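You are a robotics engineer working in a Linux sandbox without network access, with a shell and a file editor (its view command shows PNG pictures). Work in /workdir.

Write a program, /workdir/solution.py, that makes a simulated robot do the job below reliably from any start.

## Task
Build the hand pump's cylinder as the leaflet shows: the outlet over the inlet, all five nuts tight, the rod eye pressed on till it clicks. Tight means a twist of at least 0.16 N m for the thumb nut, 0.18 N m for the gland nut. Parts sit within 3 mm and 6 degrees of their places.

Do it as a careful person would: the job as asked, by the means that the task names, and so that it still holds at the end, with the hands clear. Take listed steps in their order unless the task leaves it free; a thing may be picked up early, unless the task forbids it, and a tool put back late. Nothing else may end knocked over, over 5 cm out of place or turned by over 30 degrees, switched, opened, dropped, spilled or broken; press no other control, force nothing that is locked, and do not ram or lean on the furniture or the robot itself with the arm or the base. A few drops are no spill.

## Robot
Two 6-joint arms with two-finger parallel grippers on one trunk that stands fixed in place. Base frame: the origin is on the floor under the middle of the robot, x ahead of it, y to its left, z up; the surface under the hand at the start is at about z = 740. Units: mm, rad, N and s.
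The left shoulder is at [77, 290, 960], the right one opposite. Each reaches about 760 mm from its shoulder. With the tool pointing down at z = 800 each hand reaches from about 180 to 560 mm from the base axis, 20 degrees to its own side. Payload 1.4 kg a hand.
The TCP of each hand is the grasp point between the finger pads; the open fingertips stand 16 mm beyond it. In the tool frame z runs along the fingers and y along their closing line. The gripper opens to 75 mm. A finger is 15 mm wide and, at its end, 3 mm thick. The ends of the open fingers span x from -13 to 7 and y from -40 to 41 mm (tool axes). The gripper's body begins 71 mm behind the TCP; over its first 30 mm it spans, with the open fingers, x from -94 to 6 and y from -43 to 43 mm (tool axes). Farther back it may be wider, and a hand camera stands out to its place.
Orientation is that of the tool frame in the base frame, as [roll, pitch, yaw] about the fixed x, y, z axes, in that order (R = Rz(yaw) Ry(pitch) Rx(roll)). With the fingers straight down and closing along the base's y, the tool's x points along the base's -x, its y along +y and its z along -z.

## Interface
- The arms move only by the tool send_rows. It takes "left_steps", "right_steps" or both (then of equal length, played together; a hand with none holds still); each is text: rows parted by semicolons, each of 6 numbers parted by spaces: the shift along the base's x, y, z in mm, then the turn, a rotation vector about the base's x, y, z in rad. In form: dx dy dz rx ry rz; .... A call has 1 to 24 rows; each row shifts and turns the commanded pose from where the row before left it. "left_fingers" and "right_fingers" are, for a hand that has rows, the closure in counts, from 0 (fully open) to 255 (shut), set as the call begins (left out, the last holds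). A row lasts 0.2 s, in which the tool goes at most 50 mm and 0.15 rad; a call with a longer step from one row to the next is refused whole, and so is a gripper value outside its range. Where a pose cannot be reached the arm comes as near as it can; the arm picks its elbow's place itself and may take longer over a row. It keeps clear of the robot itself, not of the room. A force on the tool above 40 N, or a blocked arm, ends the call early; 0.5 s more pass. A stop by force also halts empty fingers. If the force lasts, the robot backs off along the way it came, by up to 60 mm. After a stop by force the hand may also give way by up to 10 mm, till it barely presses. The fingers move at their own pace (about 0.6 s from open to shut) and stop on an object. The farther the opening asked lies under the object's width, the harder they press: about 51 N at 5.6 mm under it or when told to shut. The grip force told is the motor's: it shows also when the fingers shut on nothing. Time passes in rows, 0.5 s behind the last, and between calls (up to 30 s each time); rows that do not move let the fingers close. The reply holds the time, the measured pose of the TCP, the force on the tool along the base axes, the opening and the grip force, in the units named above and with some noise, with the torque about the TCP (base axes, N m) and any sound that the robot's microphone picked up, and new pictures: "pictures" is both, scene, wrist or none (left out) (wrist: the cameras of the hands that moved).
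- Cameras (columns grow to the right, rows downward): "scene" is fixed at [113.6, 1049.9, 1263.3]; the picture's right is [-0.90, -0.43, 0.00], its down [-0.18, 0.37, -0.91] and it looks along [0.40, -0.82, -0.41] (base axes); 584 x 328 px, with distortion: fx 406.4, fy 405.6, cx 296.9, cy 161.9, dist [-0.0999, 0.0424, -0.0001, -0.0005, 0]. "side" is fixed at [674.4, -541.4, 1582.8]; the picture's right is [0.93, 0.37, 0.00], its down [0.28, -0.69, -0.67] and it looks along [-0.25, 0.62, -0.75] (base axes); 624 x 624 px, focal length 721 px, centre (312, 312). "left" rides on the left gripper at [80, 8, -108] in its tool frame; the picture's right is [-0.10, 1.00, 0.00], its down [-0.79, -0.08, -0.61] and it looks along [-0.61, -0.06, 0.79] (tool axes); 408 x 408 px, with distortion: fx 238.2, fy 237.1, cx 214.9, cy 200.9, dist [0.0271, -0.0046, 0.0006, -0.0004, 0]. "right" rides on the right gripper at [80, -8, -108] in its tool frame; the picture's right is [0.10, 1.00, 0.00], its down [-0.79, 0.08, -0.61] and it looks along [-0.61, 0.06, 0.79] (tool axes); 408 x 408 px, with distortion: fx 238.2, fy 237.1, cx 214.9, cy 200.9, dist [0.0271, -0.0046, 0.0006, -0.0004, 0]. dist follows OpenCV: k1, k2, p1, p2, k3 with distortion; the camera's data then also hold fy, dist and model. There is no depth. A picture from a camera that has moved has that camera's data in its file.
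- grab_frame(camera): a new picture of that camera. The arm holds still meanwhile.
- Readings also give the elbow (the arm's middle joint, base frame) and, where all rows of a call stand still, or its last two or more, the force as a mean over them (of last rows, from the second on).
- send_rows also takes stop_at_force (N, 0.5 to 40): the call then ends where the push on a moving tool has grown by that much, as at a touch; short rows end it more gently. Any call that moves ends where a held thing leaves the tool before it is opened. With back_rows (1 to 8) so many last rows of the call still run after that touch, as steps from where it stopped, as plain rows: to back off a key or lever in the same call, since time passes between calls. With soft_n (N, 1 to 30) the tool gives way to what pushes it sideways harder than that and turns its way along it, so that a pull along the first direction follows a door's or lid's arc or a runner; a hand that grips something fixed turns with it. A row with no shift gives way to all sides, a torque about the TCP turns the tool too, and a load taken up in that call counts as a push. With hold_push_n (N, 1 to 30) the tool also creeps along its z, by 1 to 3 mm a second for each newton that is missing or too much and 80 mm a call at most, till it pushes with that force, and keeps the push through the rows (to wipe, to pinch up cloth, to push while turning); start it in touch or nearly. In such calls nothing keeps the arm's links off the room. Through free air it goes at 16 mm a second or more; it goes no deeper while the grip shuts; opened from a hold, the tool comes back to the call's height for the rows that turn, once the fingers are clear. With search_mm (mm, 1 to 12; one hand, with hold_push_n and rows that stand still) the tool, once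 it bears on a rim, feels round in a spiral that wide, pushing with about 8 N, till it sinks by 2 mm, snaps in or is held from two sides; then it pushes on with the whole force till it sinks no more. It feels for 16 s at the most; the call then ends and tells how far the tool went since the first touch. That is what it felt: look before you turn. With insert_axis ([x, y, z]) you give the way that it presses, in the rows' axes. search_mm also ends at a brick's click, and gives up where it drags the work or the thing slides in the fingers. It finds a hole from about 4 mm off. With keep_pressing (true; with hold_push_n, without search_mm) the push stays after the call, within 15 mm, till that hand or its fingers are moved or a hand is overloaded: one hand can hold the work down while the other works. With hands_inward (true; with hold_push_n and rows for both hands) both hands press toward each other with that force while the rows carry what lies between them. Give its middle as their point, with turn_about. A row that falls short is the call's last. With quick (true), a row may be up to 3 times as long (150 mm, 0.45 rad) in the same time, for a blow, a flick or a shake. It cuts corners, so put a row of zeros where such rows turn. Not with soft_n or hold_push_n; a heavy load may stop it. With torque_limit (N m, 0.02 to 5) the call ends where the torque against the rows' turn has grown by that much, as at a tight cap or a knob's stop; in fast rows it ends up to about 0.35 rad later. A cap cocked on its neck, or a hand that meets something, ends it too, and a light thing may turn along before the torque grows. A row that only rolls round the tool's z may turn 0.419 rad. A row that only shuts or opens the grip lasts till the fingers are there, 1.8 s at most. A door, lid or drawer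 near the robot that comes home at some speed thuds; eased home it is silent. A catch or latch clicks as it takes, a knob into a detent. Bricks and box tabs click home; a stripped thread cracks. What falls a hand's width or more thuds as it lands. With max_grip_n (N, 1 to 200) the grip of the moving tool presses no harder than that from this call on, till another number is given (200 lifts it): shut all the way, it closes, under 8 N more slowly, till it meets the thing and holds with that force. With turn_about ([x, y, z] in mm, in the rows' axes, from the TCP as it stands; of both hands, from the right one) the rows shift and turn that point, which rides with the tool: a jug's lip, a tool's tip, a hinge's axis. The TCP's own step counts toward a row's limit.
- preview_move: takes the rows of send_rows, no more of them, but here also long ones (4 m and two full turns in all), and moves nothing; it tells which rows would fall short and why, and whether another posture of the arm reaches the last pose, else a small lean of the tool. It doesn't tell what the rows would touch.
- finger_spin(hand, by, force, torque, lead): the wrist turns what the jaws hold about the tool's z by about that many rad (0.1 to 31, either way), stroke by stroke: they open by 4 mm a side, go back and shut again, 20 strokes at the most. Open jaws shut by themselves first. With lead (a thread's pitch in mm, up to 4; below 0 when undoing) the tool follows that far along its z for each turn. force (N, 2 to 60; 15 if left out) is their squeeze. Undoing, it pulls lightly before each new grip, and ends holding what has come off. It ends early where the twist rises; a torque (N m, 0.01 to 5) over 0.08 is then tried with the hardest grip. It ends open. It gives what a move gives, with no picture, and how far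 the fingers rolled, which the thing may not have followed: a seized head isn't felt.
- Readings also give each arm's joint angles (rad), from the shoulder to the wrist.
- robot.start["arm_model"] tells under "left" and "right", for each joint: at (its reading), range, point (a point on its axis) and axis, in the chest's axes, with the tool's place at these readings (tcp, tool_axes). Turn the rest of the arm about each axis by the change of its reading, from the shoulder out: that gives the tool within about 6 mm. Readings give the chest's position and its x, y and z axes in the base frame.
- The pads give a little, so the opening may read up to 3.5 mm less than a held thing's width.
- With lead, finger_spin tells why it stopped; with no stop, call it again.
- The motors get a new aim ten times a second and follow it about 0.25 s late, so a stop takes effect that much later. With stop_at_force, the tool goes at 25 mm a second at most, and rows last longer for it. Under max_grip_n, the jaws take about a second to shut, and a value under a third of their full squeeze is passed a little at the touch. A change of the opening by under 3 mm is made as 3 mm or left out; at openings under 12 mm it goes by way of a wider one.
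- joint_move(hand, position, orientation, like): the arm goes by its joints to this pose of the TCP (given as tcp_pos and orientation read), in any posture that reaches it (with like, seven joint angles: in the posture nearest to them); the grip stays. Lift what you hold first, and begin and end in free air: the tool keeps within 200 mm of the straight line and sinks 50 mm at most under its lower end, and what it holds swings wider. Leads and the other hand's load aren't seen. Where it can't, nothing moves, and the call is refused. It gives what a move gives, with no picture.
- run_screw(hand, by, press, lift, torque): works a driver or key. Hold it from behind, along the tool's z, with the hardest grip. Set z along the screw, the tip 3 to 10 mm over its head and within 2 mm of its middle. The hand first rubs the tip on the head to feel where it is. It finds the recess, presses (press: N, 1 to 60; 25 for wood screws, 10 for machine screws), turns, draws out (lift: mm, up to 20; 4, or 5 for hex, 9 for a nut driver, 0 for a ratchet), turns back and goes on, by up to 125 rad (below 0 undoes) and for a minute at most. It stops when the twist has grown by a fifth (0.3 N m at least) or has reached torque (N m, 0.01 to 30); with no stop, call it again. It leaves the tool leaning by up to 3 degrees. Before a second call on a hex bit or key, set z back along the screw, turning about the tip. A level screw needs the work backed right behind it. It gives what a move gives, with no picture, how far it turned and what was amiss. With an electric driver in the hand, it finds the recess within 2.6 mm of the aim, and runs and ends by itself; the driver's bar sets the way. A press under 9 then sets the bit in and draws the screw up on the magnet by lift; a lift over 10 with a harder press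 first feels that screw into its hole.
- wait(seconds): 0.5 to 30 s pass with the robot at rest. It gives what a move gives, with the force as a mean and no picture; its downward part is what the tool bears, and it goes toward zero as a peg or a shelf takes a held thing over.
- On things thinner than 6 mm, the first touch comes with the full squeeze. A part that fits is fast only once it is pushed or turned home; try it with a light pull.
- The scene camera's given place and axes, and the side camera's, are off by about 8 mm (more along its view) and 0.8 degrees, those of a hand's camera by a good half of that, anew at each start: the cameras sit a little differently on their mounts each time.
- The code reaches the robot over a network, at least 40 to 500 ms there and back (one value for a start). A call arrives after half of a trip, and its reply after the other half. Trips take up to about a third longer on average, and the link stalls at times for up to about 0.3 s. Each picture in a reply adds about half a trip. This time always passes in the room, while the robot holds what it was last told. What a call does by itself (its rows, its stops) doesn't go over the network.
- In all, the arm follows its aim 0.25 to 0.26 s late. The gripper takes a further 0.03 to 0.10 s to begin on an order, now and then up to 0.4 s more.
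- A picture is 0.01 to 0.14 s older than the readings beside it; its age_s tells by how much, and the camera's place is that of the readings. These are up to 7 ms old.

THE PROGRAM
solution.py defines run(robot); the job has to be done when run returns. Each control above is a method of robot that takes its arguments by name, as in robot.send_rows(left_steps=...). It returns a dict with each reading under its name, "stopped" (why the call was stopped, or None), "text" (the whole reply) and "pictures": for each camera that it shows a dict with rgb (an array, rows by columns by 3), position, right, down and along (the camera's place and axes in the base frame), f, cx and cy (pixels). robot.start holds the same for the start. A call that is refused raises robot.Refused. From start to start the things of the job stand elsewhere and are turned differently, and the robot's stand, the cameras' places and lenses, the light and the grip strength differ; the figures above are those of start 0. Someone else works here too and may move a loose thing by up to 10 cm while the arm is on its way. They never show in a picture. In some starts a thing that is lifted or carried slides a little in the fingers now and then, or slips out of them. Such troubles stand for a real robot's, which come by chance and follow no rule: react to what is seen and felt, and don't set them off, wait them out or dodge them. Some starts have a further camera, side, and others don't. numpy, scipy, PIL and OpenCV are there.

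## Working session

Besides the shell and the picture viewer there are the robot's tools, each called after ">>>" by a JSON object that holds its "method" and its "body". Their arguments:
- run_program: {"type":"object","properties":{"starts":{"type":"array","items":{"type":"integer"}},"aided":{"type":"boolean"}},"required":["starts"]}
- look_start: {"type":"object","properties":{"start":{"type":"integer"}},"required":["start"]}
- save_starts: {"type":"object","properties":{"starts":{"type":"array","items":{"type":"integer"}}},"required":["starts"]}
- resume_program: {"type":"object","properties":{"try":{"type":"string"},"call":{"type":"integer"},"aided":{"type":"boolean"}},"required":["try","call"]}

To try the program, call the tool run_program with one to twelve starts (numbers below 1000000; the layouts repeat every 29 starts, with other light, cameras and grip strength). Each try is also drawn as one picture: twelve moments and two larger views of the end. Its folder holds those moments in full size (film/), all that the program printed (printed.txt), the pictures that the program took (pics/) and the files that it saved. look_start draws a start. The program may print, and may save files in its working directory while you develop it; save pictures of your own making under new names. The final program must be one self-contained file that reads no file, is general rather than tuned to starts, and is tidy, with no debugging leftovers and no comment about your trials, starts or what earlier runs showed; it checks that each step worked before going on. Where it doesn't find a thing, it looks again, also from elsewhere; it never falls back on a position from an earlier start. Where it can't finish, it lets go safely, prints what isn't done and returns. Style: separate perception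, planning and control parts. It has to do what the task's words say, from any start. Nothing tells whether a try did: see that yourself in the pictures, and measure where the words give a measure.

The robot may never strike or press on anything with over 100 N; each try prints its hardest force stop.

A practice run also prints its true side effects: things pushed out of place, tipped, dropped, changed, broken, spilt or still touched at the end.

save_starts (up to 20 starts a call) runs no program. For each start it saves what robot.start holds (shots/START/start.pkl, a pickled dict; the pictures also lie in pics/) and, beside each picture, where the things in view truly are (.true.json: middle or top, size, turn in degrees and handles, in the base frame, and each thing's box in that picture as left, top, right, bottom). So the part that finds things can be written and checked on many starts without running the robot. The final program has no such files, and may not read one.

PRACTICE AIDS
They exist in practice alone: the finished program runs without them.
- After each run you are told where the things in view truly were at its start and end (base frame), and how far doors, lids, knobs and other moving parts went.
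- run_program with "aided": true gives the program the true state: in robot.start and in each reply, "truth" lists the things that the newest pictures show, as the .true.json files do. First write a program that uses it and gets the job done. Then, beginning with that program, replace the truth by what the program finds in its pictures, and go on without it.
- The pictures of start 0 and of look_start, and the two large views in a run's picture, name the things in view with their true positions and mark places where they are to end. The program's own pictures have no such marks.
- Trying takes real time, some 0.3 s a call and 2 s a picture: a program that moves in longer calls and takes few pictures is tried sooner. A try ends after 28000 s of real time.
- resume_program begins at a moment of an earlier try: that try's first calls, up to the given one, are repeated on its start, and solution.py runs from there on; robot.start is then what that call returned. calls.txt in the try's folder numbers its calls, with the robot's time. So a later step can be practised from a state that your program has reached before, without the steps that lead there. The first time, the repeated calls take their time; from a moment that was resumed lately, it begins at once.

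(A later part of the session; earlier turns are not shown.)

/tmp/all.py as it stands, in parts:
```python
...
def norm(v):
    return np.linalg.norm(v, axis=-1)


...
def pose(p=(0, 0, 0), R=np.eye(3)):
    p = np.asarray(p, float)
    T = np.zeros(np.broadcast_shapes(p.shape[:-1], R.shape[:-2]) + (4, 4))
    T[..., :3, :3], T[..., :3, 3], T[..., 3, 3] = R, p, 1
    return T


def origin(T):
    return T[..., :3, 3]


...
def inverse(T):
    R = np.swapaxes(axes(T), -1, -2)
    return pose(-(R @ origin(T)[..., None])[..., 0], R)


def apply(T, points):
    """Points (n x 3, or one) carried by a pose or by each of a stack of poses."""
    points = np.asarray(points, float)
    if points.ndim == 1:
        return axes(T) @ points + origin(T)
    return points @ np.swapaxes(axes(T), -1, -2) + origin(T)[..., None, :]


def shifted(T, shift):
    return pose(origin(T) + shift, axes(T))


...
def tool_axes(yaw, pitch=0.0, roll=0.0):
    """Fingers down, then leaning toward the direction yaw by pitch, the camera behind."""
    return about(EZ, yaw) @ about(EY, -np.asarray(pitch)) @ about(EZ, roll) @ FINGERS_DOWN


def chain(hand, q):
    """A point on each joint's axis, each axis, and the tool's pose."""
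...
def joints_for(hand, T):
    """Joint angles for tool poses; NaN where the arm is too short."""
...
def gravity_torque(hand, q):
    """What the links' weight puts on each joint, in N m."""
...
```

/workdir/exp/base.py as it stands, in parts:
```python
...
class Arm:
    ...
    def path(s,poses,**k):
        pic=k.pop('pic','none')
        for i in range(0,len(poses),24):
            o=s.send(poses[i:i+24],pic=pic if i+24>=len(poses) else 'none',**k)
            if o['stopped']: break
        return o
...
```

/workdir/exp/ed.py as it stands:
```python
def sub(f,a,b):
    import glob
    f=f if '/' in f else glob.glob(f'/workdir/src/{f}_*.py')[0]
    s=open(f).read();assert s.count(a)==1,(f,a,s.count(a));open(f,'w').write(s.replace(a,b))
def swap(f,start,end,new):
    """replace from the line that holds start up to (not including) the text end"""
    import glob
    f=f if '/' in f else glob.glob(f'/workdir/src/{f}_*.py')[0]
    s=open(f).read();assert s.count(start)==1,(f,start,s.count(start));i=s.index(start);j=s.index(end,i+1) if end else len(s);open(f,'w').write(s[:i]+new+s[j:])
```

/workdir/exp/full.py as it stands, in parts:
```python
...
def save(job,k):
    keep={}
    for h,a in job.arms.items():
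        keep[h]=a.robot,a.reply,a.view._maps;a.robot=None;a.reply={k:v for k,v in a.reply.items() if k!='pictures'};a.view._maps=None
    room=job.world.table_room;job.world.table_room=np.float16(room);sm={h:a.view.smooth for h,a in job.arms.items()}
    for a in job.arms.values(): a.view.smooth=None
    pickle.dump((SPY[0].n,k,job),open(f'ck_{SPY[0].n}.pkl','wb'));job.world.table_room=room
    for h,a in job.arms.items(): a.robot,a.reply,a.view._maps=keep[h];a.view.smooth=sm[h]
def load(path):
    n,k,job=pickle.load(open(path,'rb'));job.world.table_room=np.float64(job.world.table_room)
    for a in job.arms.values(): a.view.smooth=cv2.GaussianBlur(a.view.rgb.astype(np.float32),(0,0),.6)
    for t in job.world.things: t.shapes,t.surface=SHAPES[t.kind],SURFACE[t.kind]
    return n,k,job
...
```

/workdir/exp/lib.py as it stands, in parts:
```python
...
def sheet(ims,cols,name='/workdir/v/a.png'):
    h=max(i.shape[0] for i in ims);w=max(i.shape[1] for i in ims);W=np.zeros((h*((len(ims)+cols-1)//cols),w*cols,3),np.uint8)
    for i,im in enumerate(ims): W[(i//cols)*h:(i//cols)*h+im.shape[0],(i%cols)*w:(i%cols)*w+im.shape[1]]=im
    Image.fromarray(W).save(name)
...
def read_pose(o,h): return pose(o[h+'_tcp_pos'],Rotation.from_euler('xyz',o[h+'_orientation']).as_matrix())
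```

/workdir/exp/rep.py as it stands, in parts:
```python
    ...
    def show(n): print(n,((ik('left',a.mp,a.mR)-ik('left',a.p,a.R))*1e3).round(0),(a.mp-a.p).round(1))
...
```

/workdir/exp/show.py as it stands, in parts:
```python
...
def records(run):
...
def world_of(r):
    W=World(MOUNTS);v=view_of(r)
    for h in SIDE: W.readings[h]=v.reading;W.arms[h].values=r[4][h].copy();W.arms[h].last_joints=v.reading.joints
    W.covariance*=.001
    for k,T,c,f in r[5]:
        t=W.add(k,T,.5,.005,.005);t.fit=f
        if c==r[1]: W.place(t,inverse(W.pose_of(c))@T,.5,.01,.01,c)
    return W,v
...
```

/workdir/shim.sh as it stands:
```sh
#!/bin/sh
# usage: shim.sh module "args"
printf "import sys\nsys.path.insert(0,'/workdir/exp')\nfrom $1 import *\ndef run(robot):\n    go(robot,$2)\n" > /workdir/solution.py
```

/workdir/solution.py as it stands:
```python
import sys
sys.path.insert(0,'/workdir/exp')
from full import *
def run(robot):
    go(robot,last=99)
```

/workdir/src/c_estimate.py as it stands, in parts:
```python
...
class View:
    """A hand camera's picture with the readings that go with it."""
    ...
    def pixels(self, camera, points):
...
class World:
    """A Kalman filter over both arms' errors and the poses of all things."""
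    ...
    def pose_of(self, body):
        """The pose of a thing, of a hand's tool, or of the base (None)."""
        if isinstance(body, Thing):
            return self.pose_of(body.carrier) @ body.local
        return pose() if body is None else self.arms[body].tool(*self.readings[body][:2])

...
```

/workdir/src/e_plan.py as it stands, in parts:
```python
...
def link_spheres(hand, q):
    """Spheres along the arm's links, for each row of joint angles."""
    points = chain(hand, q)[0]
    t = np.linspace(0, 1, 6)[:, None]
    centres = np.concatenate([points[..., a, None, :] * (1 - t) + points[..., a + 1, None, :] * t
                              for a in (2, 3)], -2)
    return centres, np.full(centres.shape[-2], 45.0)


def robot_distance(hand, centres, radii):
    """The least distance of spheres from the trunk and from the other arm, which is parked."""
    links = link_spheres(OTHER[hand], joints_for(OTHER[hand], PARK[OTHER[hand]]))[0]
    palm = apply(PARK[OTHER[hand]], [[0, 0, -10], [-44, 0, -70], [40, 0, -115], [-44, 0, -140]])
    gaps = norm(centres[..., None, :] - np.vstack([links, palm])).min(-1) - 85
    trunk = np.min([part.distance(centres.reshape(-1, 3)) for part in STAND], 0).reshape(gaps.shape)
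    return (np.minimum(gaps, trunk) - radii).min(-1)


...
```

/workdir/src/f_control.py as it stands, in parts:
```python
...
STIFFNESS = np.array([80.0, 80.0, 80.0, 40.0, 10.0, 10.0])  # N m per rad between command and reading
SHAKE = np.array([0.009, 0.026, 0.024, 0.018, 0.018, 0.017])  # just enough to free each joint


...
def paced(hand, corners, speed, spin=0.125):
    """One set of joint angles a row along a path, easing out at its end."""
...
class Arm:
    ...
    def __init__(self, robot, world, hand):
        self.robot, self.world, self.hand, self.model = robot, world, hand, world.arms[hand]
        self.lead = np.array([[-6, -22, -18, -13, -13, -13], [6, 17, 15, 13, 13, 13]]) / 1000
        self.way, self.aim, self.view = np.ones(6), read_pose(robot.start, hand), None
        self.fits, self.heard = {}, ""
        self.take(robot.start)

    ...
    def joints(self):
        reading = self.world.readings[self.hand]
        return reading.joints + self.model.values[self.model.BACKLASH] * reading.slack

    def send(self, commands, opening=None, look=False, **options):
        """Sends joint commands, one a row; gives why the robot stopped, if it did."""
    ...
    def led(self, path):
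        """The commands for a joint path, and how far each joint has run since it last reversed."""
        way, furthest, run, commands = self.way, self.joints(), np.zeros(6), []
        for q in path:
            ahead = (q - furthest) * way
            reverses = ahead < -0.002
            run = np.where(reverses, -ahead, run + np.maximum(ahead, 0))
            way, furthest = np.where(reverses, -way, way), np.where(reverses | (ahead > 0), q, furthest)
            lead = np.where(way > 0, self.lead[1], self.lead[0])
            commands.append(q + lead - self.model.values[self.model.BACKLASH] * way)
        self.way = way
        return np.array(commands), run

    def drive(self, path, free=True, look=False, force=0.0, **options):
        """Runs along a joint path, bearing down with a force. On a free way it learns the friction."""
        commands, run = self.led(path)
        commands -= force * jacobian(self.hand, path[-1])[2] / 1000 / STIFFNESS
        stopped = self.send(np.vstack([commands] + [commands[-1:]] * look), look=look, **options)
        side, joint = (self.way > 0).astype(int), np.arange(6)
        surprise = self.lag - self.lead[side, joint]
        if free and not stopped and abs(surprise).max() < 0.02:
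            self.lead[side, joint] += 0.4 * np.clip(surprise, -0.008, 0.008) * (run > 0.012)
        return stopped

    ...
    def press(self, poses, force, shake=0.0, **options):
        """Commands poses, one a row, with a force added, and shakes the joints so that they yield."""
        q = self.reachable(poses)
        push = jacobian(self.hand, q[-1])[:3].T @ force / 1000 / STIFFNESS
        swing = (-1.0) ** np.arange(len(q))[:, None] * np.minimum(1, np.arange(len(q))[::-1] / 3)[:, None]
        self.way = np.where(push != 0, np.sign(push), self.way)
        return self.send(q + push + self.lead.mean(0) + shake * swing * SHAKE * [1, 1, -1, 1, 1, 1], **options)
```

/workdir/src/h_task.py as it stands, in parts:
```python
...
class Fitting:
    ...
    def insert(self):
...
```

View /workdir/v/a.png

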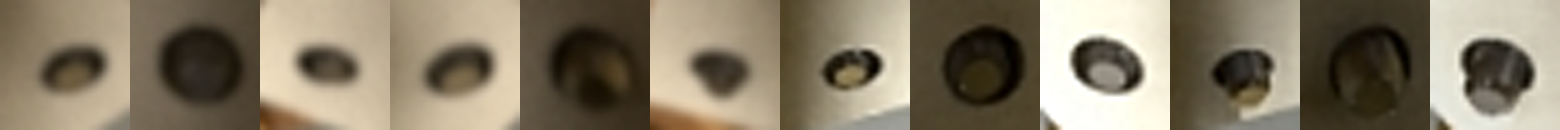

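```bash
cd /workdir/exp; export OMP_NUM_THREADS=1; python3 - <<'E'
from show import *
print(JOINT_LOW,JOINT_HIGH)
for r in records('033_start2'):
    if 593<=r[0]<=616 or 638<r[0]<646:
        W,v=world_of(r);p=W.the('piston');e=inverse(W.the('foot').local)@W.pose_of(p)
        print(r[0],r[3][0].round(3),r[3][1].round(1),origin(W.pose_of('left')),origin(W.the('foot').local),apply(e,163*EZ))
E
grep "^ *[0-9]* \[" ../runs/033_start2/log.txt | cut -c1-230 | head -30; python3 show.py 033_start2 608 609 612 639
```

```text
[-2.48 -1.43  0.14 -1.43  0.14 -1.95] [2.91 1.95 2.95 1.43 3.   1.95]
593 [-0.01  0.1   1.69  1.09  1.61  0.  ] [ 0.5  0.8 -1.   0.9 -0.8  0.9] [381.03 307.43 987.85] [388.34 308.22 739.04] [  4.56  -5.23 207.63]
596 [-0.01  0.06  1.75  1.03  1.62  0.01] [ 0.9 -1.   1.  -1.   1.   0.9] [378.2  309.85 983.07] [388.22 308.2  739.04] [  4.7   -5.55 207.64]
599 [-0.01  0.05  1.76  1.03  1.63  0.01] [ 0.7 -1.   0.9 -1.   1.   1. ] [376.64 308.89 983.74] [388.25 308.2  739.04] [  4.78  -5.63 207.67]
602 [-0.01  0.06  1.76  1.02  1.62  0.01] [ 0.4 -1.   0.8 -1.  -1.   0.8] [378.76 307.54 982.9 ] [388.18 308.18 739.03] [  4.86  -5.93 207.69]
605 [-0.01  0.05  1.75  1.03  1.63  0.01] [ 0.7 -1.   1.  -1.   0.9  0.9] [378.75 308.84 984.9 ] [388.11 308.2  739.02] [  4.97  -6.28 207.71]
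608 [-0.02  0.05  1.76  1.02  1.62  0.01] [-0.9 -1.   1.  -1.   1.   0.8] [377.76 308.85 983.48] [388.04 308.2  739.01] [  5.02  -6.53 207.72]
609 [-0.02  0.05  1.78  1.01  1.62  0.  ] [-0.9 -1.   1.  -1.  -1.  -1. ] [377.02 308.75 978.76] [387.93 308.19 739.01] [  5.17  -6.73 207.74]
612 [-0.02  0.06  1.85  0.74  1.62  0.  ] [-0.8  1.   1.   1.   1.  -1. ] [423.82 309.75 974.17] [387.93 308.23 739.01] [  4.54  -6.05 207.75]
615 [-0.02  0.05  1.86  0.73  1.62  0.01] [-0.9  1.   1.   1.   1.   0.7] [423.96 310.23 974.03] [387.92 308.24 739.01] [  4.11  -5.61 207.75]
639 [-0.01  0.03  1.89  0.7   1.62  0.01] [0.3 1.  1.  1.  0.9 0.7] [423.4  310.04 973.23] [387.9  308.23 739.02] [  2.26  -3.42 207.8 ]
642 [-0.63  0.39  2.12  0.33  1.6  -0.1 ] [-0.   0.8 -0.  -1.   0.9  1. ] [338.03 513.67 800.01] [387.9  308.23 739.02] [  2.26  -3.42 207.8 ]
  62 [62] the left forearm leant on something, up to 11 N
  63 [63] the left forearm leant on something, up to 8 N
  65 [65] the left forearm leant on something, up to 9 N
  66 [66] the left forearm leant on something, up to 7 N
  68 [68] the left forearm leant on something, up to 8 N
  69 [69] the left forearm leant on something, up to 6 N
  78 [78] the left forearm leant on something, up to 6 N
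  79 [79] the left forearm leant on something, up to 6 N
  81 [81] the left forearm leant on something, up to 7 N
  82 [82] the left forearm leant on something, up to 4 N
  84 [84] the left forearm leant on something, up to 13 N
  85 [85] the left forearm leant on something, up to 5 N
 144 [144] heard: thud
 181 [181] heard: thud
 234 [234] stopped in row 2 (left hand): the force on the tool passed its limit at 41 N (the readings are from after the stop); the commanded pose is now the measured one
 236 [236] stopped in row 5 (left hand): the force on the tool passed its limit at 46 N (the readings are from after the stop); the commanded pose is now the measured one
 238 [238] stopped in row 5 (left hand): the force on the tool passed its limit at 47 N (the readings are from after the stop); the commanded pose is now the measured one
 240 [240] stopped in row 5 (left hand): the force on the tool passed its limit at 44 N (the readings are from after the stop); the commanded pose is now the measured one
 242 [242] stopped in row 4 (left hand): the force on the tool passed its limit at 47 N (the readings are from after the stop); the commanded pose is now the measured one
 244 [244] stopped in row 5 (left hand): the force on the tool passed its limit at 50 N (the readings are from after the stop); the commanded pose is now the measured one
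 252 [252] stopped in row 3 (left hand): the force on the tool passed its limit at 42 N (the readings are from after the stop); the commanded pose is now the measured one
 254 [254] stopped in row 4 (left hand): the force on the tool passed its limit at 46 N (the readings are from after the stop); the commanded pose is now the measured one
 256 [256] stopped in row 4 (left hand): the force on the tool passed its limit at 46 N (the readings are from after the stop); the commanded pose is now the measured one
 258 [258] stopped in row 5 (left hand): the force on the tool passed its limit at 47 N (the readings are from after the stop); the commanded pose is now the measured one
 260 [260] stopped in row 5 (left hand): the force on the tool passed its limit at 45 N (the readings are from after the stop); the commanded pose is now the measured one
 279 [279] left hand out of reach, approached as far as the arm can: row 1 (row 1: the arm would meet the robot's body; short by 10.0 mm and 0.052 rad)
 282 [282] left hand out of reach, approached as far as the arm can: row 3 (row 3: the arm would meet the robot's body; short by 16.0 mm and 0.07 rad)
 285 [285] left hand out of reach, approached as far as the arm can: row 3 (row 3: the arm would meet the robot's body; short by 25.0 mm and 0.087 rad)
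 288 [288] left hand out of reach, approached as far as the arm can: row 2 (row 2: the arm would meet the robot's body; short by 18.0 mm and 0.07 rad)
 291 [291] left hand out of reach, approached as far as the arm can: row 3 (row 3: the arm would meet the robot's body; short by 26.0 mm and 0.105 rad)
```

View /workdir/v/a.png

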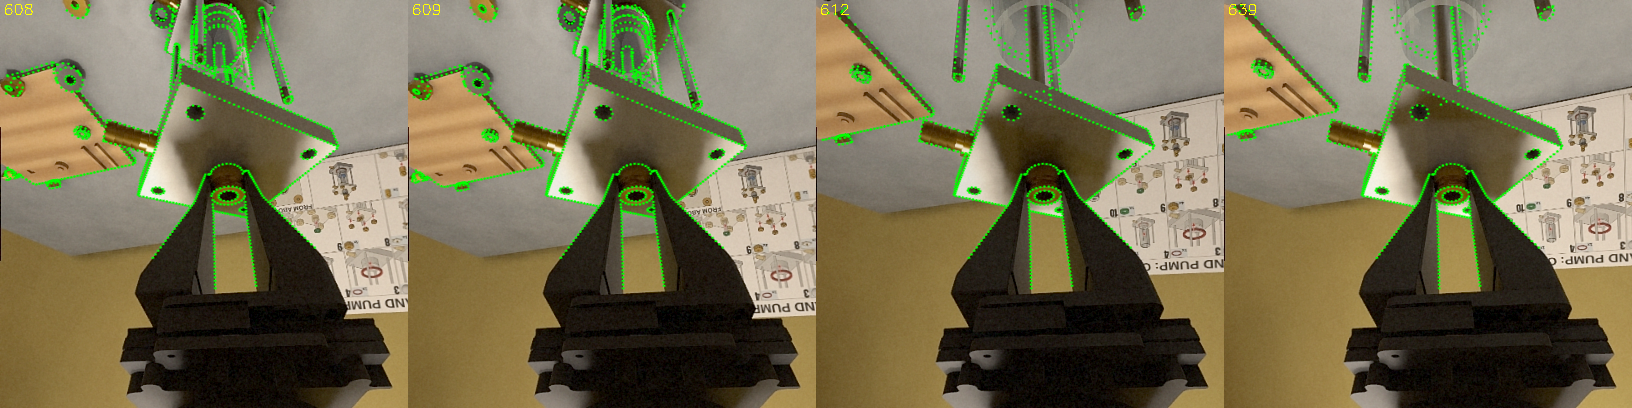

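```bash
cd /workdir/exp; export OMP_NUM_THREADS=1; cat > lg.sh <<'E'
#!/bin/sh
awk -v a=$2 -v b=$3 '$1>=a && $1<=b' /workdir/runs/$1/log.txt | grep -v "  force [0-9]" | sed 's/  */ /g' | cut -c1-${4:-130}
E
chmod +x lg.sh; ./lg.sh 033_start0 98 99; grep -n "barrel seal" ../runs/033_start0/log.txt | sed 's/  */ /g'| cut -c1-150 | head -12; ./lg.sh 033_start0 236 249; echo; ./lg.sh 033_start1 240 250; echo; ./lg.sh 033_start2 58 69 | grep -v have; python3 show.py 033_start0 99 161 248; cp ../v/a.png /tmp/a1.png; python3 show.py 033_start1 241; python3 -c "
from lib import *
Image.fromarray(np.hstack([np.array(Image.open(f)) for f in ('/tmp/a1.png','../v/a.png')])).save('../v/a.png')"
```

```text
 98 sits None [ 0. -0. 23.]
 98 ===== 1 fit ('barrel seal',) 399.1
 98 move barrel seal left [ 5.47 -10. 0.92] from [527.33 -41.05 760.09] 0 to None
 99 hover barrel seal ((0.24), (9.0), 131)
 99 !! the barrel seal is not where it was.
13: 44 spot [510. -48. 752.] [('barrel seal', (0.81), 0), ('thumb nut', (0.17), 90), ('gland nut', (0.14), 88)]
30: 62 have barrel seal [527.34 -41.05 762.09] 0 0.81
57: 98 ===== 1 fit ('barrel seal',) 399.1
58: 98 move barrel seal left [ 5.47 -10. 0.92] from [527.33 -41.05 760.09] 0 to None
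59: 99 hover barrel seal ((0.24), (9.0), 131)
60: 99 !! the barrel seal is not where it was.
61: 104 spot [536. -26. 752.] [('thumb nut', (0.32), 85), ('barrel seal', (0.3), 0), ('thumb nut', (0.29), 13)]
62: 104 spot [532. -58. 752.] [('barrel seal', (0.38), 0), ('thumb nut', (0.31), 16), ('thumb nut', (0.3), 88)]
63: 104 spot [510. -48. 752.] [('barrel seal', (0.35), 0), ('thumb nut', (0.31), 5), ('thumb nut', (0.28), 90)]
86: 159 spot [530. -22. 752.] [('barrel seal', (0.84), 0), ('gland nut', (0.27), 89), ('gland nut', (0.23), 8)]
87: 159 move barrel seal left [ 5.52 -10. 0.98] from [526.83 -41.6 760.58] 0 to None
88: 161 hover barrel seal ((0.22), (9.1), 130)
 236 line [ 0.23 -0.38 137.11] [0.5 0.1] [2.7, -1.8, -0.5] 
 237 press [ -0.81 -1.87 129.51] [0.6 0.3] [1.2, -0.4, -0.2] 
 238 press [ -0.92 -2.55 115.62] [0.7 0.4] [0.8, -0.6, -0.8] 
 239 press [-0.78 -2.44 97.98] [0.5 0.1] [0.4, -0.4, 0.1] 
 240 press [-1.93 -4.39 79.56] [0.8 0.5] [0.2, -0.3, -0.3] 
 241 press [-1.36 -1.19 59.95] [0.5 0.4] [1.4, -0.9, 0.2] 
 242 press [-0.9 -1.39 47.21] [0.7 0.3] [-0.1, -0.5, 3.6] 
 243 moved piston [-2.36 0.79 2.68 -0.05 -0.13 -0. ] 0.48 0.26 0.63
 243 press [-2.56 -3.58 49.74] [-3.9 -7.6] [-1.4, 0.2, 5.4] 
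 244 press [-0.77 -1.3 52.13] [-0.2 -0.2] [-1.3, 0.6, 13.4] 
 245 press [-0.77 -1.31 52.02] [0.1 0.1] [-2.0, 0.2, 18.1] 
 246 press [-0.18 -0.79 50.9 ] [0. 0.] [-3.0, 1.6, 20.9] 
 247 press [ 0.75 0.73 51.01] [-0.1 -0.3] [-3.0, 1.0, 20.7] 
 248 press [ 1.04 1.3 50.95] [-0.1 -0.2] [-2.7, 0.6, 21.7] 
 249 !! the piston does not go down.

 240 released ((0.8), (12.4), 59) [-0.08 0.05 45.46]
 240 ===== 4 fit ('disc',) 637.7
 240 move disc left [ 4.19 38. 0.28] from [ 413.99 -218.35 760.24] 0 to None
 241 hover disc ((0.76), (0.4), 92)
 243 miss [ 5.43 -7.61 13.62]
 246 miss [ 3.12 -4.88 8.34]
 249 miss [ 2.25 -4.6 10.14]
 250 !! the disc cannot be reached as it seemed.

 58 spot [ 620. -116. 752.] [('eye', (0.75), 89), ('eye', (0.62), 91), ('eye', (0.61), 90)]
 58 ===== 0 fit ('ball',) 241.6
 58 site [382. 366. 740.] ['thumb nut', 'head']
 58 move thumb nut left [2.64 0. 0.79] from [412.07 276. 739.92] 0 to [346. 120. 740.]
 60 hover thumb nut ((0.81), (0.2), 56)
 62 [62] the left forearm leant on something, up to 11 N
 62 miss [ 9.31 -2.87 6.63]
 63 [63] the left forearm leant on something, up to 8 N
 65 [65] the left forearm leant on something, up to 9 N
 65 miss [ 9.18 -2.67 6.06]
 66 [66] the left forearm leant on something, up to 7 N
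 68 [68] the left forearm leant on something, up to 8 N
 68 miss [ 9.11 -1.71 5.86]
 69 [69] the left forearm leant on something, up to 6 N
 69 !! the thumb nut cannot be reached as it seemed.
```

View /workdir/v/a.png

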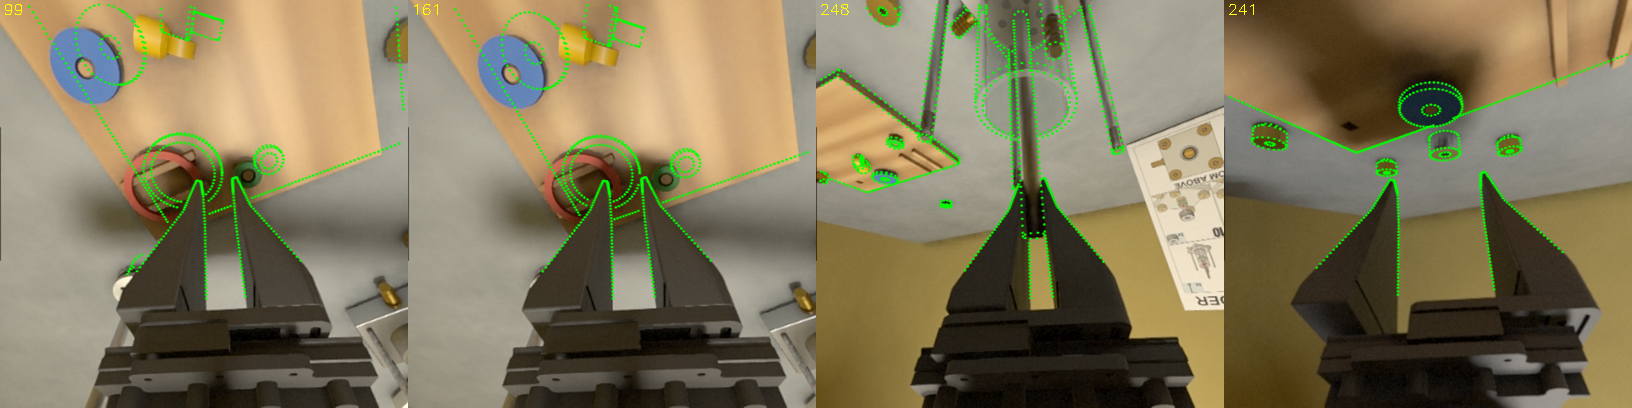

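```bash
cd /workdir/exp; export OMP_NUM_THREADS=1; cat > multi.sh <<'E'
#!/bin/sh
# multi.sh "run args" "run args" ... : side by side
i=0; for a in "$@"; do python3 /workdir/exp/show.py $a; cp /workdir/v/a.png /tmp/m$i.png; i=$((i+1)); done
python3 -c "
from PIL import Image
ims=[Image.open(f'/tmp/m{i}.png') for i in range($i)];W=Image.new('RGB',(sum(i.size[0] for i in ims),max(i.size[1] for i in ims)));x=0
for i in ims: W.paste(i,(x,0));x+=i.size[0]
W.save('/workdir/v/a.png')"
E
chmod +x multi.sh; python3 - <<'E'
from show import *
for r in records('033_start2'):
    if r[0]==60:
        W,v=world_of(r);T=W.pose_of('left');print(r[3][0],origin(T),origin(W.the('foot').local));print(apply(inverse(shifted(T,-32*EZ)),apply(W.the('foot').local,ROD_PLACES+168*EZ)))
last=None
for r in records('033_start6'):
    for t in r[6]:
        if t['name']=='clear barrel' and t['centre']!=last: print(r[0],t['centre'],t['tilt']);last=t['centre']
E
./lg.sh 033_start6 0 90 | grep -v "have" | cut -c1-100 | head -24;  ./lg.sh 033_start6 87 182 | grep  "have barrel\|move \|!!\|tow\|site\|\] [a-z]*:\|leant"; ./multi.sh "033_start2 60" "033_start6 119"
```

```text
[ 0.2   0.53  1.95  0.73  1.62 -1.77] [409.23 276.83 790.35] [502.39 251.77 738.77]
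[[   0.84  140.57 -150.51]
 [  57.18  102.5  -150.14]
 [  19.11   46.17 -149.03]
 [ -37.23   84.24 -149.41]]
2 [629.0, 257.0, 797.0] 0
50 [618.0, 248.0, 802.0] 13
51 [610.0, 277.0, 803.0] 25
52 [591.0, 303.0, 767.0] 90
75 [591.0, 302.0, 766.0] 90
81 [589.0, 305.0, 766.0] 90
82 [589.0, 313.0, 766.0] 90
 24 large foot 0 0.48 [502. 138. 739.5]
 27 fits [(0.69), (0.71)]
 27 large head 0 0.48 [338. 302. 735.]
 30 fits [(0.66), (0.82)]
 30 large piston 0 0.51 [484. 354. 740.]
 33 fits [(0.75), (0.75)]
 33 large barrel 0 0.25 [624. 266. 740.]
 36 fits [(0.22), (0.23)]
 36 large barrel 90 0.21 [726. 190.5 766.7]
 39 fits [(0.32), (0.14)]
 41 spot [408. 152. 752.] [('thumb nut', (0.7), 0), ('thumb nut', (0.51), 178), ('thumb nut', (0.34)
 41 spot [418. 102. 752.] [('buffer', (0.75), 2), ('buffer', (0.31), 91), ('gland nut', (0.16), 91)]
 43 spot [438. -44. 752.] [('gland seal', (0.64), 1), (None, 0.0, False)]
 45 spot [510. -36. 752.] [('barrel seal', (0.41), 1), ('thumb nut', (0.27), 10), ('thumb nut', (0.2
 45 spot [490. -74. 752.] [('barrel seal', (0.59), 0), ('thumb nut', (0.28), 167), ('thumb nut', (0.
 47 spot [ 494. -142. 752.] [('disc', (0.72), 0), (None, 0.0, False)]
 49 spot [622. 72. 752.] [('thumb nut', (0.72), 0), ('thumb nut', (0.44), 70), ('thumb nut', (0.37),
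 51 spot [556. 230. 752.] [('thumb nut', (0.69), 0), ('thumb nut', (0.47), 179), ('thumb nut', (0.27
 53 spot [406. 200. 752.] [('gland nut', (0.68), 2), ('gland nut', (0.52), 177), ('gland nut', (0.28
 56 spot [330. 124. 752.] [('thumb nut', (0.64), 1), ('thumb nut', (0.38), 98), ('thumb nut', (0.32)
 59 spot [636. -76. 752.] [('eye', (0.44), 97), ('eye', (0.43), 94), ('eye', (0.41), 97)]
 60 spot [364. 34. 752.] [('ball', (0.39), 1), ('gland nut', (0.23), 86), ('buffer', (0.22), 9)]
 63 spot [214. 740. 752.] [('gland nut', (0.37), 80), ('gland nut', (0.15), 27), ('gland nut', (0.11
 66 spot [ 506. -210. 752.] [(None, 0.0, False), ('gland nut', (-0.01), 85), ('thumb nut', (-0.04), 
 87 have barrel [721.64 246.83 765.77] 90 0.21
 87 have barrel seal [497.96 -55.52 762.66] 0 0.59
 87 site [394. 192. 740.] ['thumb nut', 'gland nut', 'buffer']
 87 move thumb nut left [2.26 0. 0.44] from [412.67 153.26 739.4 ] 0 to [346. 576. 740.]
 100 site [394. 192. 740.] ['gland nut', 'buffer']
 100 move gland nut left [2.3 0. 0.43] from [403.72 199.81 739.18] 0 to [430. 540. 740.]
 110 site [394. 192. 740.] ['buffer']
 110 move buffer left [ 2.8 38. 0.53] from [419.59 104.69 739.56] 0 to [394. 612. 740.]
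 119 !! no clear path for the left arm.
 124 site [394. 192. 740.] []
 130 tow [23.32 -9.43 1.73 -0.03 -0.08 -0. ] [6.6, -2.4, -5.7] 5.8
 131 tow [-3.75 5. 1.64 -0.02 -0.07 0. ] [6.2, -3.3, -8.3] 5.8
 132 tow [-4.62 2.76 1.61 -0.01 -0.05 0.01] [0.1, 2.1, -6.0] 5.8
 137 move ball left [4.78 0. 0.16] from [366.74 36.36 740.09] 0 to None
 150 [150] heard: thud
 152 move barrel seal right [ 5.72 10. 0.09] from [497.9 -55.31 760.33] 0 to [382. -60. 752.]
 163 move barrel seal left [ 3.81 10. 0.39] from [381.01 -59.41 752.02] 0 to None
 181 [181] heard: thud
 182 !! the barrel cannot be reached.
 182 !! the barrel cannot be reached.
 182 !! the barrel cannot be reached.
 182 !! the barrel cannot be reached.
 182 !! the barrel cannot be reached.
 182 !! the barrel cannot be reached.
 182 !! the barrel cannot be reached.
 182 !! the barrel cannot be reached.
 182 !! the barrel cannot be reached.
 182 !! Stopped a step failed too often
```

```bash
cd /workdir/exp; export OMP_NUM_THREADS=1; python3 - <<'E'
from lib import *
ims=[]
for s in (0,3,5,8,11,14):
    st=pickle.load(open(f'/workdir/shots/{s}/start.pkl','rb'))
    for name in ('scene','side'):
        p=st['pictures'].get(name)
        if p is None or (name=='scene' and s) or len(ims)>3: continue
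        cam=pose(p['position'],np.c_[p['right'],p['down'],p['along']]);v=View('left',p,None);h='left' if name=='scene' else 'right' if p['position'][1]<0 else 'left'
        q=joints_for(h,read_pose(st,h));P,S,T=chain(h,q);c=v.pixels(cam,P[4]).astype(int);r=int(190*p['f']/norm(P[4]-origin(cam)));k=200/r
        im=cv2.warpAffine((255*(v.rgb/255.)**.45).astype(np.uint8),np.array([[k,0,200-k*c[0]],[0,k,200-k*c[1]]]),(400,400),flags=cv2.INTER_CUBIC)
        f=lambda x:tuple(((v.pixels(cam,x)-c)*k+200).astype(int));out=S[4]*SIDE[h]
        for a in range(-60,121,20):
            for b in range(-40,101,20): cv2.circle(im,f(P[4]+a*out+b*EZ),2 if a or b else 4,(0,255,0) if a%100 else (255,0,0),-1)
        for b in range(-60,61,20): cv2.circle(im,f(P[4]+60*out+20*EZ+b*np.cross(EZ,out)),2,(0,255,255),-1)
        ims.append(im)
sheet(ims,4)
E
```

```text
(no output)
```

View /workdir/v/a.png

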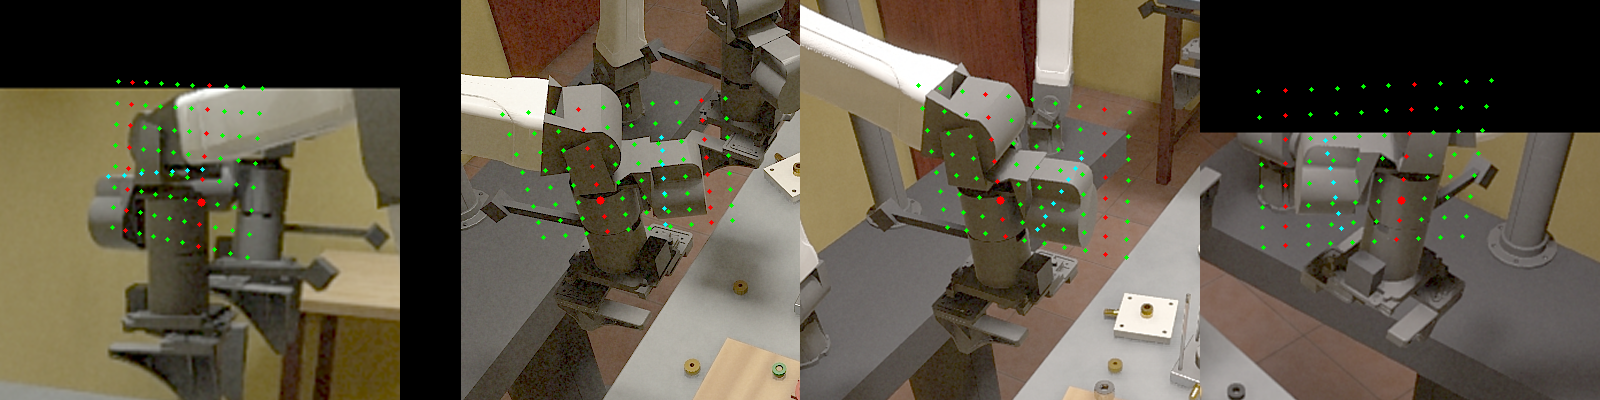

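```bash
cd /workdir; cat > /tmp/e.py <<'E'
import sys;sys.path.insert(0,'/workdir/exp')
from ed import *
swap('e','''    """Spheres along the arm's links''','''

def robot_distance''','''    """Spheres along the arm's links and round the wrist's motor, for each row of joint angles."""
    points, spins, _ = chain(hand, q)
    elbow, fore, wrist = (points[..., k, None, :] for k in (2, 3, 4))
    centres = np.concatenate([elbow + np.linspace(0, 1, 6)[:, None] * (fore - elbow), (fore + wrist) / 2,
                              wrist + np.array([[0], [50], [80]]) * SIDE[hand] * spins[..., 4, None, :]], -2)
    return centres, np.full(centres.shape[-2], 44.0)
''')
E
python3 /tmp/e.py; cat > exp/fr.py <<'E'
from lib import *
def go(robot):
    W=World(MOUNTS);a=Arm(robot,W,'left');D=[];h='left'
    for r,p in ((300,0),(400,0),(480,.4),(560,.7),(640,1.0),(700,1.2)):
        T=pose([60+r,300,965],tool_axes(0,p));a.drive(paced(h,[a.joints(),a.model.joints(T)],38.),free=False);q=a.model.joints(T)
        for s in (1,-1,1,-1):
            d=s*np.array([.03,.05,.05,.04,.04,.04])*[1,1,-1,1,1,1]
            a.send(np.linspace(q-d*0,q+d,6));D.append((r,s,W.readings[h].joints,a.lag.copy()))
    for r in sorted({d[0] for d in D}):
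        P=np.mean([d[3] for d in D if d[0]==r and d[1]>0],0);N=np.mean([d[3] for d in D if d[0]==r and d[1]<0],0);q=[d[2] for d in D if d[0]==r][0]
        print(r,gravity_torque(h,q)[1:4],'half',(abs(P-N)*500).round(1),'mean',((P+N)*500).round(1))
E
./shim.sh fr ""
```

```text
(no output)
```

>>> {"method": "run_program", "body": {"starts": [1,0], "aided": true}}

```text
start 1: the program ran to its end; ended at 56 s after 30 calls; force stops 0; side effects: none; picture: runs/034_start1/film.png
truly, at the start (base frame, mm): valve ball middle [265.0, -294.0, 749.0], turned 142.0 degrees; barrel seal middle [460.0, -147.0, 762.0], turned -34.0 degrees; clear barrel middle [649.0, 147.0, 797.0], turned -151.0 degrees; pump piston middle [715.0, 352.0, 821.0], turned 44.0 degrees; valve disc middle [414.0, -219.0, 762.0], turned -34.0 degrees; cylinder head middle [484.0, 187.0, 757.0], turned 26.0 degrees; gland seal middle [419.0, -101.0, 762.0], turned -34.0 degrees; rubber buffer middle [310.0, 1.0, 745.0], turned -111.0 degrees; thumb nut middle [321.0, -322.0, 747.0], turned -63.0 degrees; thumb nut middle [426.0, -360.0, 747.0], turned -167.0 degrees; thumb nut middle [526.0, -268.0, 747.0], turned -68.0 degrees; thumb nut middle [259.0, -118.0, 747.0], turned 68.0 degrees; gland nut middle [463.0, -289.0, 748.0], turned 33.0 degrees; rod eye middle [237.0, -180.0, 749.0], turned -42.0 degrees; parts board middle [373.0, -173.0, 752.0], turned -124.0 degrees; cylinder foot middle [520.0, 9.0, 824.0], turned -124.0 degrees
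truly, at the end (base frame, mm): valve ball middle [265.0, -294.0, 749.0], turned 142.0 degrees; barrel seal middle [460.0, -147.0, 762.0], turned -34.0 degrees; clear barrel middle [649.0, 147.0, 797.0], turned -151.0 degrees; pump piston middle [715.0, 352.0, 821.0], turned 44.0 degrees; valve disc middle [414.0, -219.0, 762.0], turned -34.0 degrees; cylinder head middle [484.0, 187.0, 757.0], turned 26.0 degrees; gland seal middle [419.0, -101.0, 762.0], turned -34.0 degrees; rubber buffer middle [310.0, 1.0, 745.0], turned -111.0 degrees; thumb nut middle [321.0, -322.0, 747.0], turned -63.0 degrees; thumb nut middle [426.0, -360.0, 747.0], turned -167.0 degrees; thumb nut middle [526.0, -268.0, 747.0], turned -68.0 degrees; thumb nut middle [259.0, -118.0, 747.0], turned 68.0 degrees; gland nut middle [463.0, -289.0, 748.0], turned 33.0 degrees; rod eye middle [237.0, -180.0, 749.0], turned -42.0 degrees; parts board middle [373.0, -173.0, 752.0], turned -124.0 degrees; pump leaflet middle [804.0, -7.0, 873.0], turned -117.0 degrees
300 [ 7.67  5.03 -0.06] half [ 6.4 23.4 19.3 14.8 12.3 10.6] mean [-1.4 -1.5 -1.7 -0.9 -0.8 -2.6]
400 [11.04  5.16  0.15] half [ 7.2 28.5 19.   2.2 12.4 10.7] mean [ 0.1 -3.2 -3.1  3.5 -1.  -1.9]
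480 [10.95  5.67  0.61] half [ 6.3 26.2 17.4 15.1 13.6  9.2] mean [-0.4 -5.2  2.3 -3.8 -0.8 -1.5]
560 [11.72  6.14  1.05] half [ 6.5 27.1 19.7 19.5 13.9 10. ] mean [-0.4 -1.2 -4.3  1.  -1.1 -1.4]
640 [12.76  6.48  1.39] half [ 7.5 31.  22.6 22.4 14.5 11.1] mean [ 1.  -1.7 -4.8  0.8 -0.2 -2.3]
700 [13.89  6.63  1.54] half [ 5.  29.8 16.6 18.  11.9 11.7] mean [-0.9 -0.6 -5.8 -0.8 -3.5 -1.6]

start 0: the program ran to its end; ended at 58 s after 30 calls; force stops 0; side effects: none; picture: runs/034_start0/film.png
truly, at the start (base frame, mm): valve ball middle [638.0, 112.0, 749.0], turned -70.0 degrees; barrel seal middle [531.0, -42.0, 762.0], turned 0.0 degrees; clear barrel middle [494.0, 402.0, 797.0], turned -146.0 degrees; pump piston middle [616.0, 47.0, 821.0], turned -174.0 degrees; valve disc middle [532.0, -127.0, 762.0], turned 0.0 degrees; cylinder head middle [338.0, 382.0, 757.0], turned 146.0 degrees; gland seal middle [471.0, -27.0, 762.0], turned 0.0 degrees; rubber buffer middle [706.0, -151.0, 745.0], turned 75.0 degrees; thumb nut middle [353.0, -60.0, 747.0], turned -4.0 degrees; thumb nut middle [345.0, -239.0, 747.0], turned -176.0 degrees; thumb nut middle [482.0, -219.0, 759.0], turned 160.0 degrees; thumb nut middle [357.0, 100.0, 747.0], turned -175.0 degrees; gland nut middle [415.0, -265.0, 748.0], turned 58.0 degrees; rod eye middle [401.0, -175.0, 761.0], turned 140.0 degrees; cylinder foot middle [494.0, 121.0, 824.0], turned -90.0 degrees; parts board middle [472.0, -112.0, 752.0], turned -90.0 degrees
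truly, at the end (base frame, mm): valve ball middle [638.0, 112.0, 749.0], turned -70.0 degrees; barrel seal middle [531.0, -42.0, 762.0], turned 0.0 degrees; clear barrel middle [494.0, 402.0, 797.0], turned -146.0 degrees; pump piston middle [616.0, 47.0, 821.0], turned -174.0 degrees; valve disc middle [532.0, -127.0, 762.0], turned 0.0 degrees; cylinder head middle [338.0, 382.0, 757.0], turned 146.0 degrees; gland seal middle [471.0, -27.0, 762.0], turned 0.0 degrees; rubber buffer middle [706.0, -151.0, 745.0], turned 75.0 degrees; thumb nut middle [353.0, -60.0, 747.0], turned -4.0 degrees; thumb nut middle [345.0, -239.0, 747.0], turned -176.0 degrees; thumb nut middle [482.0, -219.0, 759.0], turned 160.0 degrees; thumb nut middle [357.0, 100.0, 747.0], turned -175.0 degrees; gland nut middle [415.0, -265.0, 748.0], turned 58.0 degrees; rod eye middle [401.0, -175.0, 761.0], turned 140.0 degrees; pump leaflet middle [728.0, 499.0, 873.0], turned -74.0 degrees; parts board middle [472.0, -112.0, 752.0], turned -90.0 degrees
300 [ 7.72  5.03 -0.06] half [ 5.2 17.1 12.  10.4 13.3 12.3] mean [-1.4  0.5 -5.4  2.2  0.7 -0.1]
400 [11.06  5.16  0.16] half [ 6.1 27.3 16.9  4.1 15.9 14.6] mean [-0.3 -2.2 -4.9  1.7 -0.9  0.8]
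480 [10.96  5.67  0.6 ] half [ 6.3 31.3 23.3 20.3 13.6 12.8] mean [-1.5 -5.8 -0.3 -2.3 -1.1 -0.6]
560 [11.7   6.14  1.05] half [ 6.1 31.4 22.4 21.  13.5 12.8] mean [ 1.2 -3.6 -4.4 -0.   2.1  0.1]
640 [12.75  6.48  1.39] half [ 6.2 31.1 21.5 21.9 14.5 12.7] mean [ 0.5 -2.1 -9.   5.6  1.   0.9]
700 [13.87  6.66  1.56] half [ 6.6 32.  12.3 21.2  8.9 15. ] mean [ 0.4 -5.6  6.2 -0.6 -1.8  2. ]
```

```bash
cd /workdir/exp; export OMP_NUM_THREADS=1; cat > /tmp/e.py <<'E'
import sys;sys.path.insert(0,'/workdir/exp')
from ed import *
sub('f','''SHAKE = np.array([0.009, 0.026, 0.024, 0.018, 0.018, 0.017])  # just enough to free each joint
''','''SHAKE = np.array([0.009, 0.012, 0.014, 0.017, 0.018, 0.017])  # just enough to free each unloaded joint


def load_friction(hand, q):
    """By how much more each joint trails its command because of the weight that it bears."""
    return abs(gravity_torque(hand, q)) * [0, 0.15, 0.16, 0.2, 0.1, 0] / STIFFNESS
''')
sub('f','[[-6, -22, -18, -13, -13, -13], [6, 17, 15, 13, 13, 13]]','[[-6, -8, -8, -12, -13, -13], [6, 3, 5, 12, 13, 13]]')
sub('f','''            lead = np.where(way > 0, self.lead[1], self.lead[0])
''','''            lead = np.where(way > 0, self.lead[1], self.lead[0]) + way * load_friction(self.hand, q)
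''')
sub('f','''        surprise = self.lag - self.lead[side, joint]
        if free and not stopped and abs(surprise).max() < 0.02:
            self.lead[side, joint] += 0.4 *''','''        surprise = self.lag - self.lead[side, joint] - self.way * load_friction(self.hand, path[-1])
        if free and not stopped and abs(surprise).max() < 0.025:
            self.lead[side, joint] += 0.3 *''')
sub('f','''        return self.send(q + push + self.lead.mean(0) + shake * swing * SHAKE * [1, 1, -1, 1, 1, 1], **options)''','''        swing = shake * swing * (SHAKE + load_friction(self.hand, q)) * [1, 1, -1, 1, 1, 1]
        return self.send(q + push + self.lead.mean(0) + swing, **options)''')
E
python3 /tmp/e.py; python3 - <<'E'
from show import *
for r in records('033_start0'):
    if r[1]=='right' and r[0]<105:
        v=r[4]['right'];f=[t[3] for t in r[5] if t[3]]
        print(r[0],r[3][0][[0,3,4,5]].round(1),v[:3].round(0),(v[6:12]*1e3).round(0),v[30:33].round(1),' '.join(f'{x[0]:.1f}/{x[2]:.0f}' for x in f)) if r[0]>22 else 0
print(r[4]['right'][:3],(r[4]['right'][6:12]*1e3).round(0),r[4]['right'][30:33])
E
```

```text
23 [-0.2  1.1  1.6  0. ] [0. 0. 0.] [0. 0. 0. 0. 0. 0.] [-1.8  3.2 10.8] 
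24 [-0.6  1.2  1.6  0.3] [0. 0. 0.] [0. 0. 0. 0. 0. 0.] [-1.8  3.2 10.8] 
48 [-0.2  0.7  1.1  0.1] [-11.   1.  -0.] [ -4.   1.  -6. -21. -14. -26.] [-1.8  3.2 10.8] 0.8/3 0.9/1 0.9/0 0.0/0 0.7/2
49 [-0.   1.   1.2 -1.7] [-11.   1.  -1.] [ -4.   4.  -8. -20. -14. -27.] [-1.8  3.2 10.8] 0.9/6 0.8/3 0.6/2 0.9/0 0.5/0 0.0/0 0.9/1
50 [ 0.3  0.9  1.2 -1.6] [-11.   1.  -1.] [ -5.   4. -10. -19. -14. -27.] [-1.8  3.2 10.8] 0.9/3 0.8/3 0.6/3 0.9/2 0.6/1 0.9/0 0.8/2 0.0/0 0.9/1
51 [0.2 0.6 1.5 0.7] [-12.   1.  -1.] [ -4.   4. -10. -19. -14. -27.] [-1.8  3.2 10.8] 0.8/1 0.9/1 0.9/1
52 [0.1 0.4 1.5 1.5] [-12.   1.  -1.] [ -4.   4. -10. -19. -14. -27.] [-1.8  3.2 10.8] 
54 [ 0.4  0.4  1.6 -1.5] [-11.   1.  -2.] [ -5.   3. -11. -17. -14. -28.] [-1.8  3.2 10.8] 0.9/4 0.8/0 0.9/0
55 [0.5 0.1 1.5 1.2] [-12.   1.  -2.] [ -5.   2. -13. -15. -14. -27.] [-1.8  3.2 10.8] 0.6/3 0.8/2 0.9/4 0.8/1
56 [ 0.5  0.2  1.2 -0.6] [-12.   1.  -3.] [ -5.   1. -13. -15. -14. -28.] [-1.8  3.2 10.8] 0.8/3 0.5/0 0.8/1 0.6/3
62 [ 0.3  0.5  1.6 -0.7] [-11.   1.  -2.] [ -5.   1. -10. -17. -14. -28.] [-1.8  3.2 10.8] 0.8/2 0.9/1 0.0/2 0.7/0 0.6/0 0.8/0
63 [ 0.3  0.7  1.6 -1.2] [-11.   1.  -2.] [ -5.   0.  -9. -18. -14. -28.] [-1.8  3.2 10.8] 0.9/5 0.8/4 0.8/0 0.7/1 0.8/0 0.9/0
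64 [0.4 0.7 1.6 1.2] [-11.   1.  -2.] [ -5.   1.  -9. -18. -14. -28.] [-1.8  3.2 10.8] 0.9/0 0.9/0 0.9/0 0.9/0 0.9/0 0.9/1 0.8/0 0.9/0
65 [0.3 0.7 1.6 0. ] [-11.   1.  -2.] [ -5.   1.  -9. -18. -14. -28.] [-1.8  3.2 10.8] 0.9/1 0.9/1 0.9/0 0.9/0 0.8/1 0.9/0 0.8/0 0.8/0 0.8/0
66 [0.3 0.5 1.5 1.1] [-11.   1.  -2.] [ -5.   1.  -8. -19. -14. -28.] [-1.8  3.2 10.8] 0.9/2 0.8/1 0.9/0 0.9/0 0.8/1 0.8/1 0.7/0
67 [ 0.3  0.5  1.2 -1.1] [-11.   1.  -2.] [ -5.   1.  -8. -18. -14. -28.] [-1.8  3.2 10.8] 0.9/1 0.8/1 0.6/2 0.9/0 0.6/2 0.8/0 0.8/1 0.8/0 0.9/0
[-11.56   2.29  -0.06] [ -7.   3.  -4. -24. -15. -28.] [-1.76  3.26 10.81]
```

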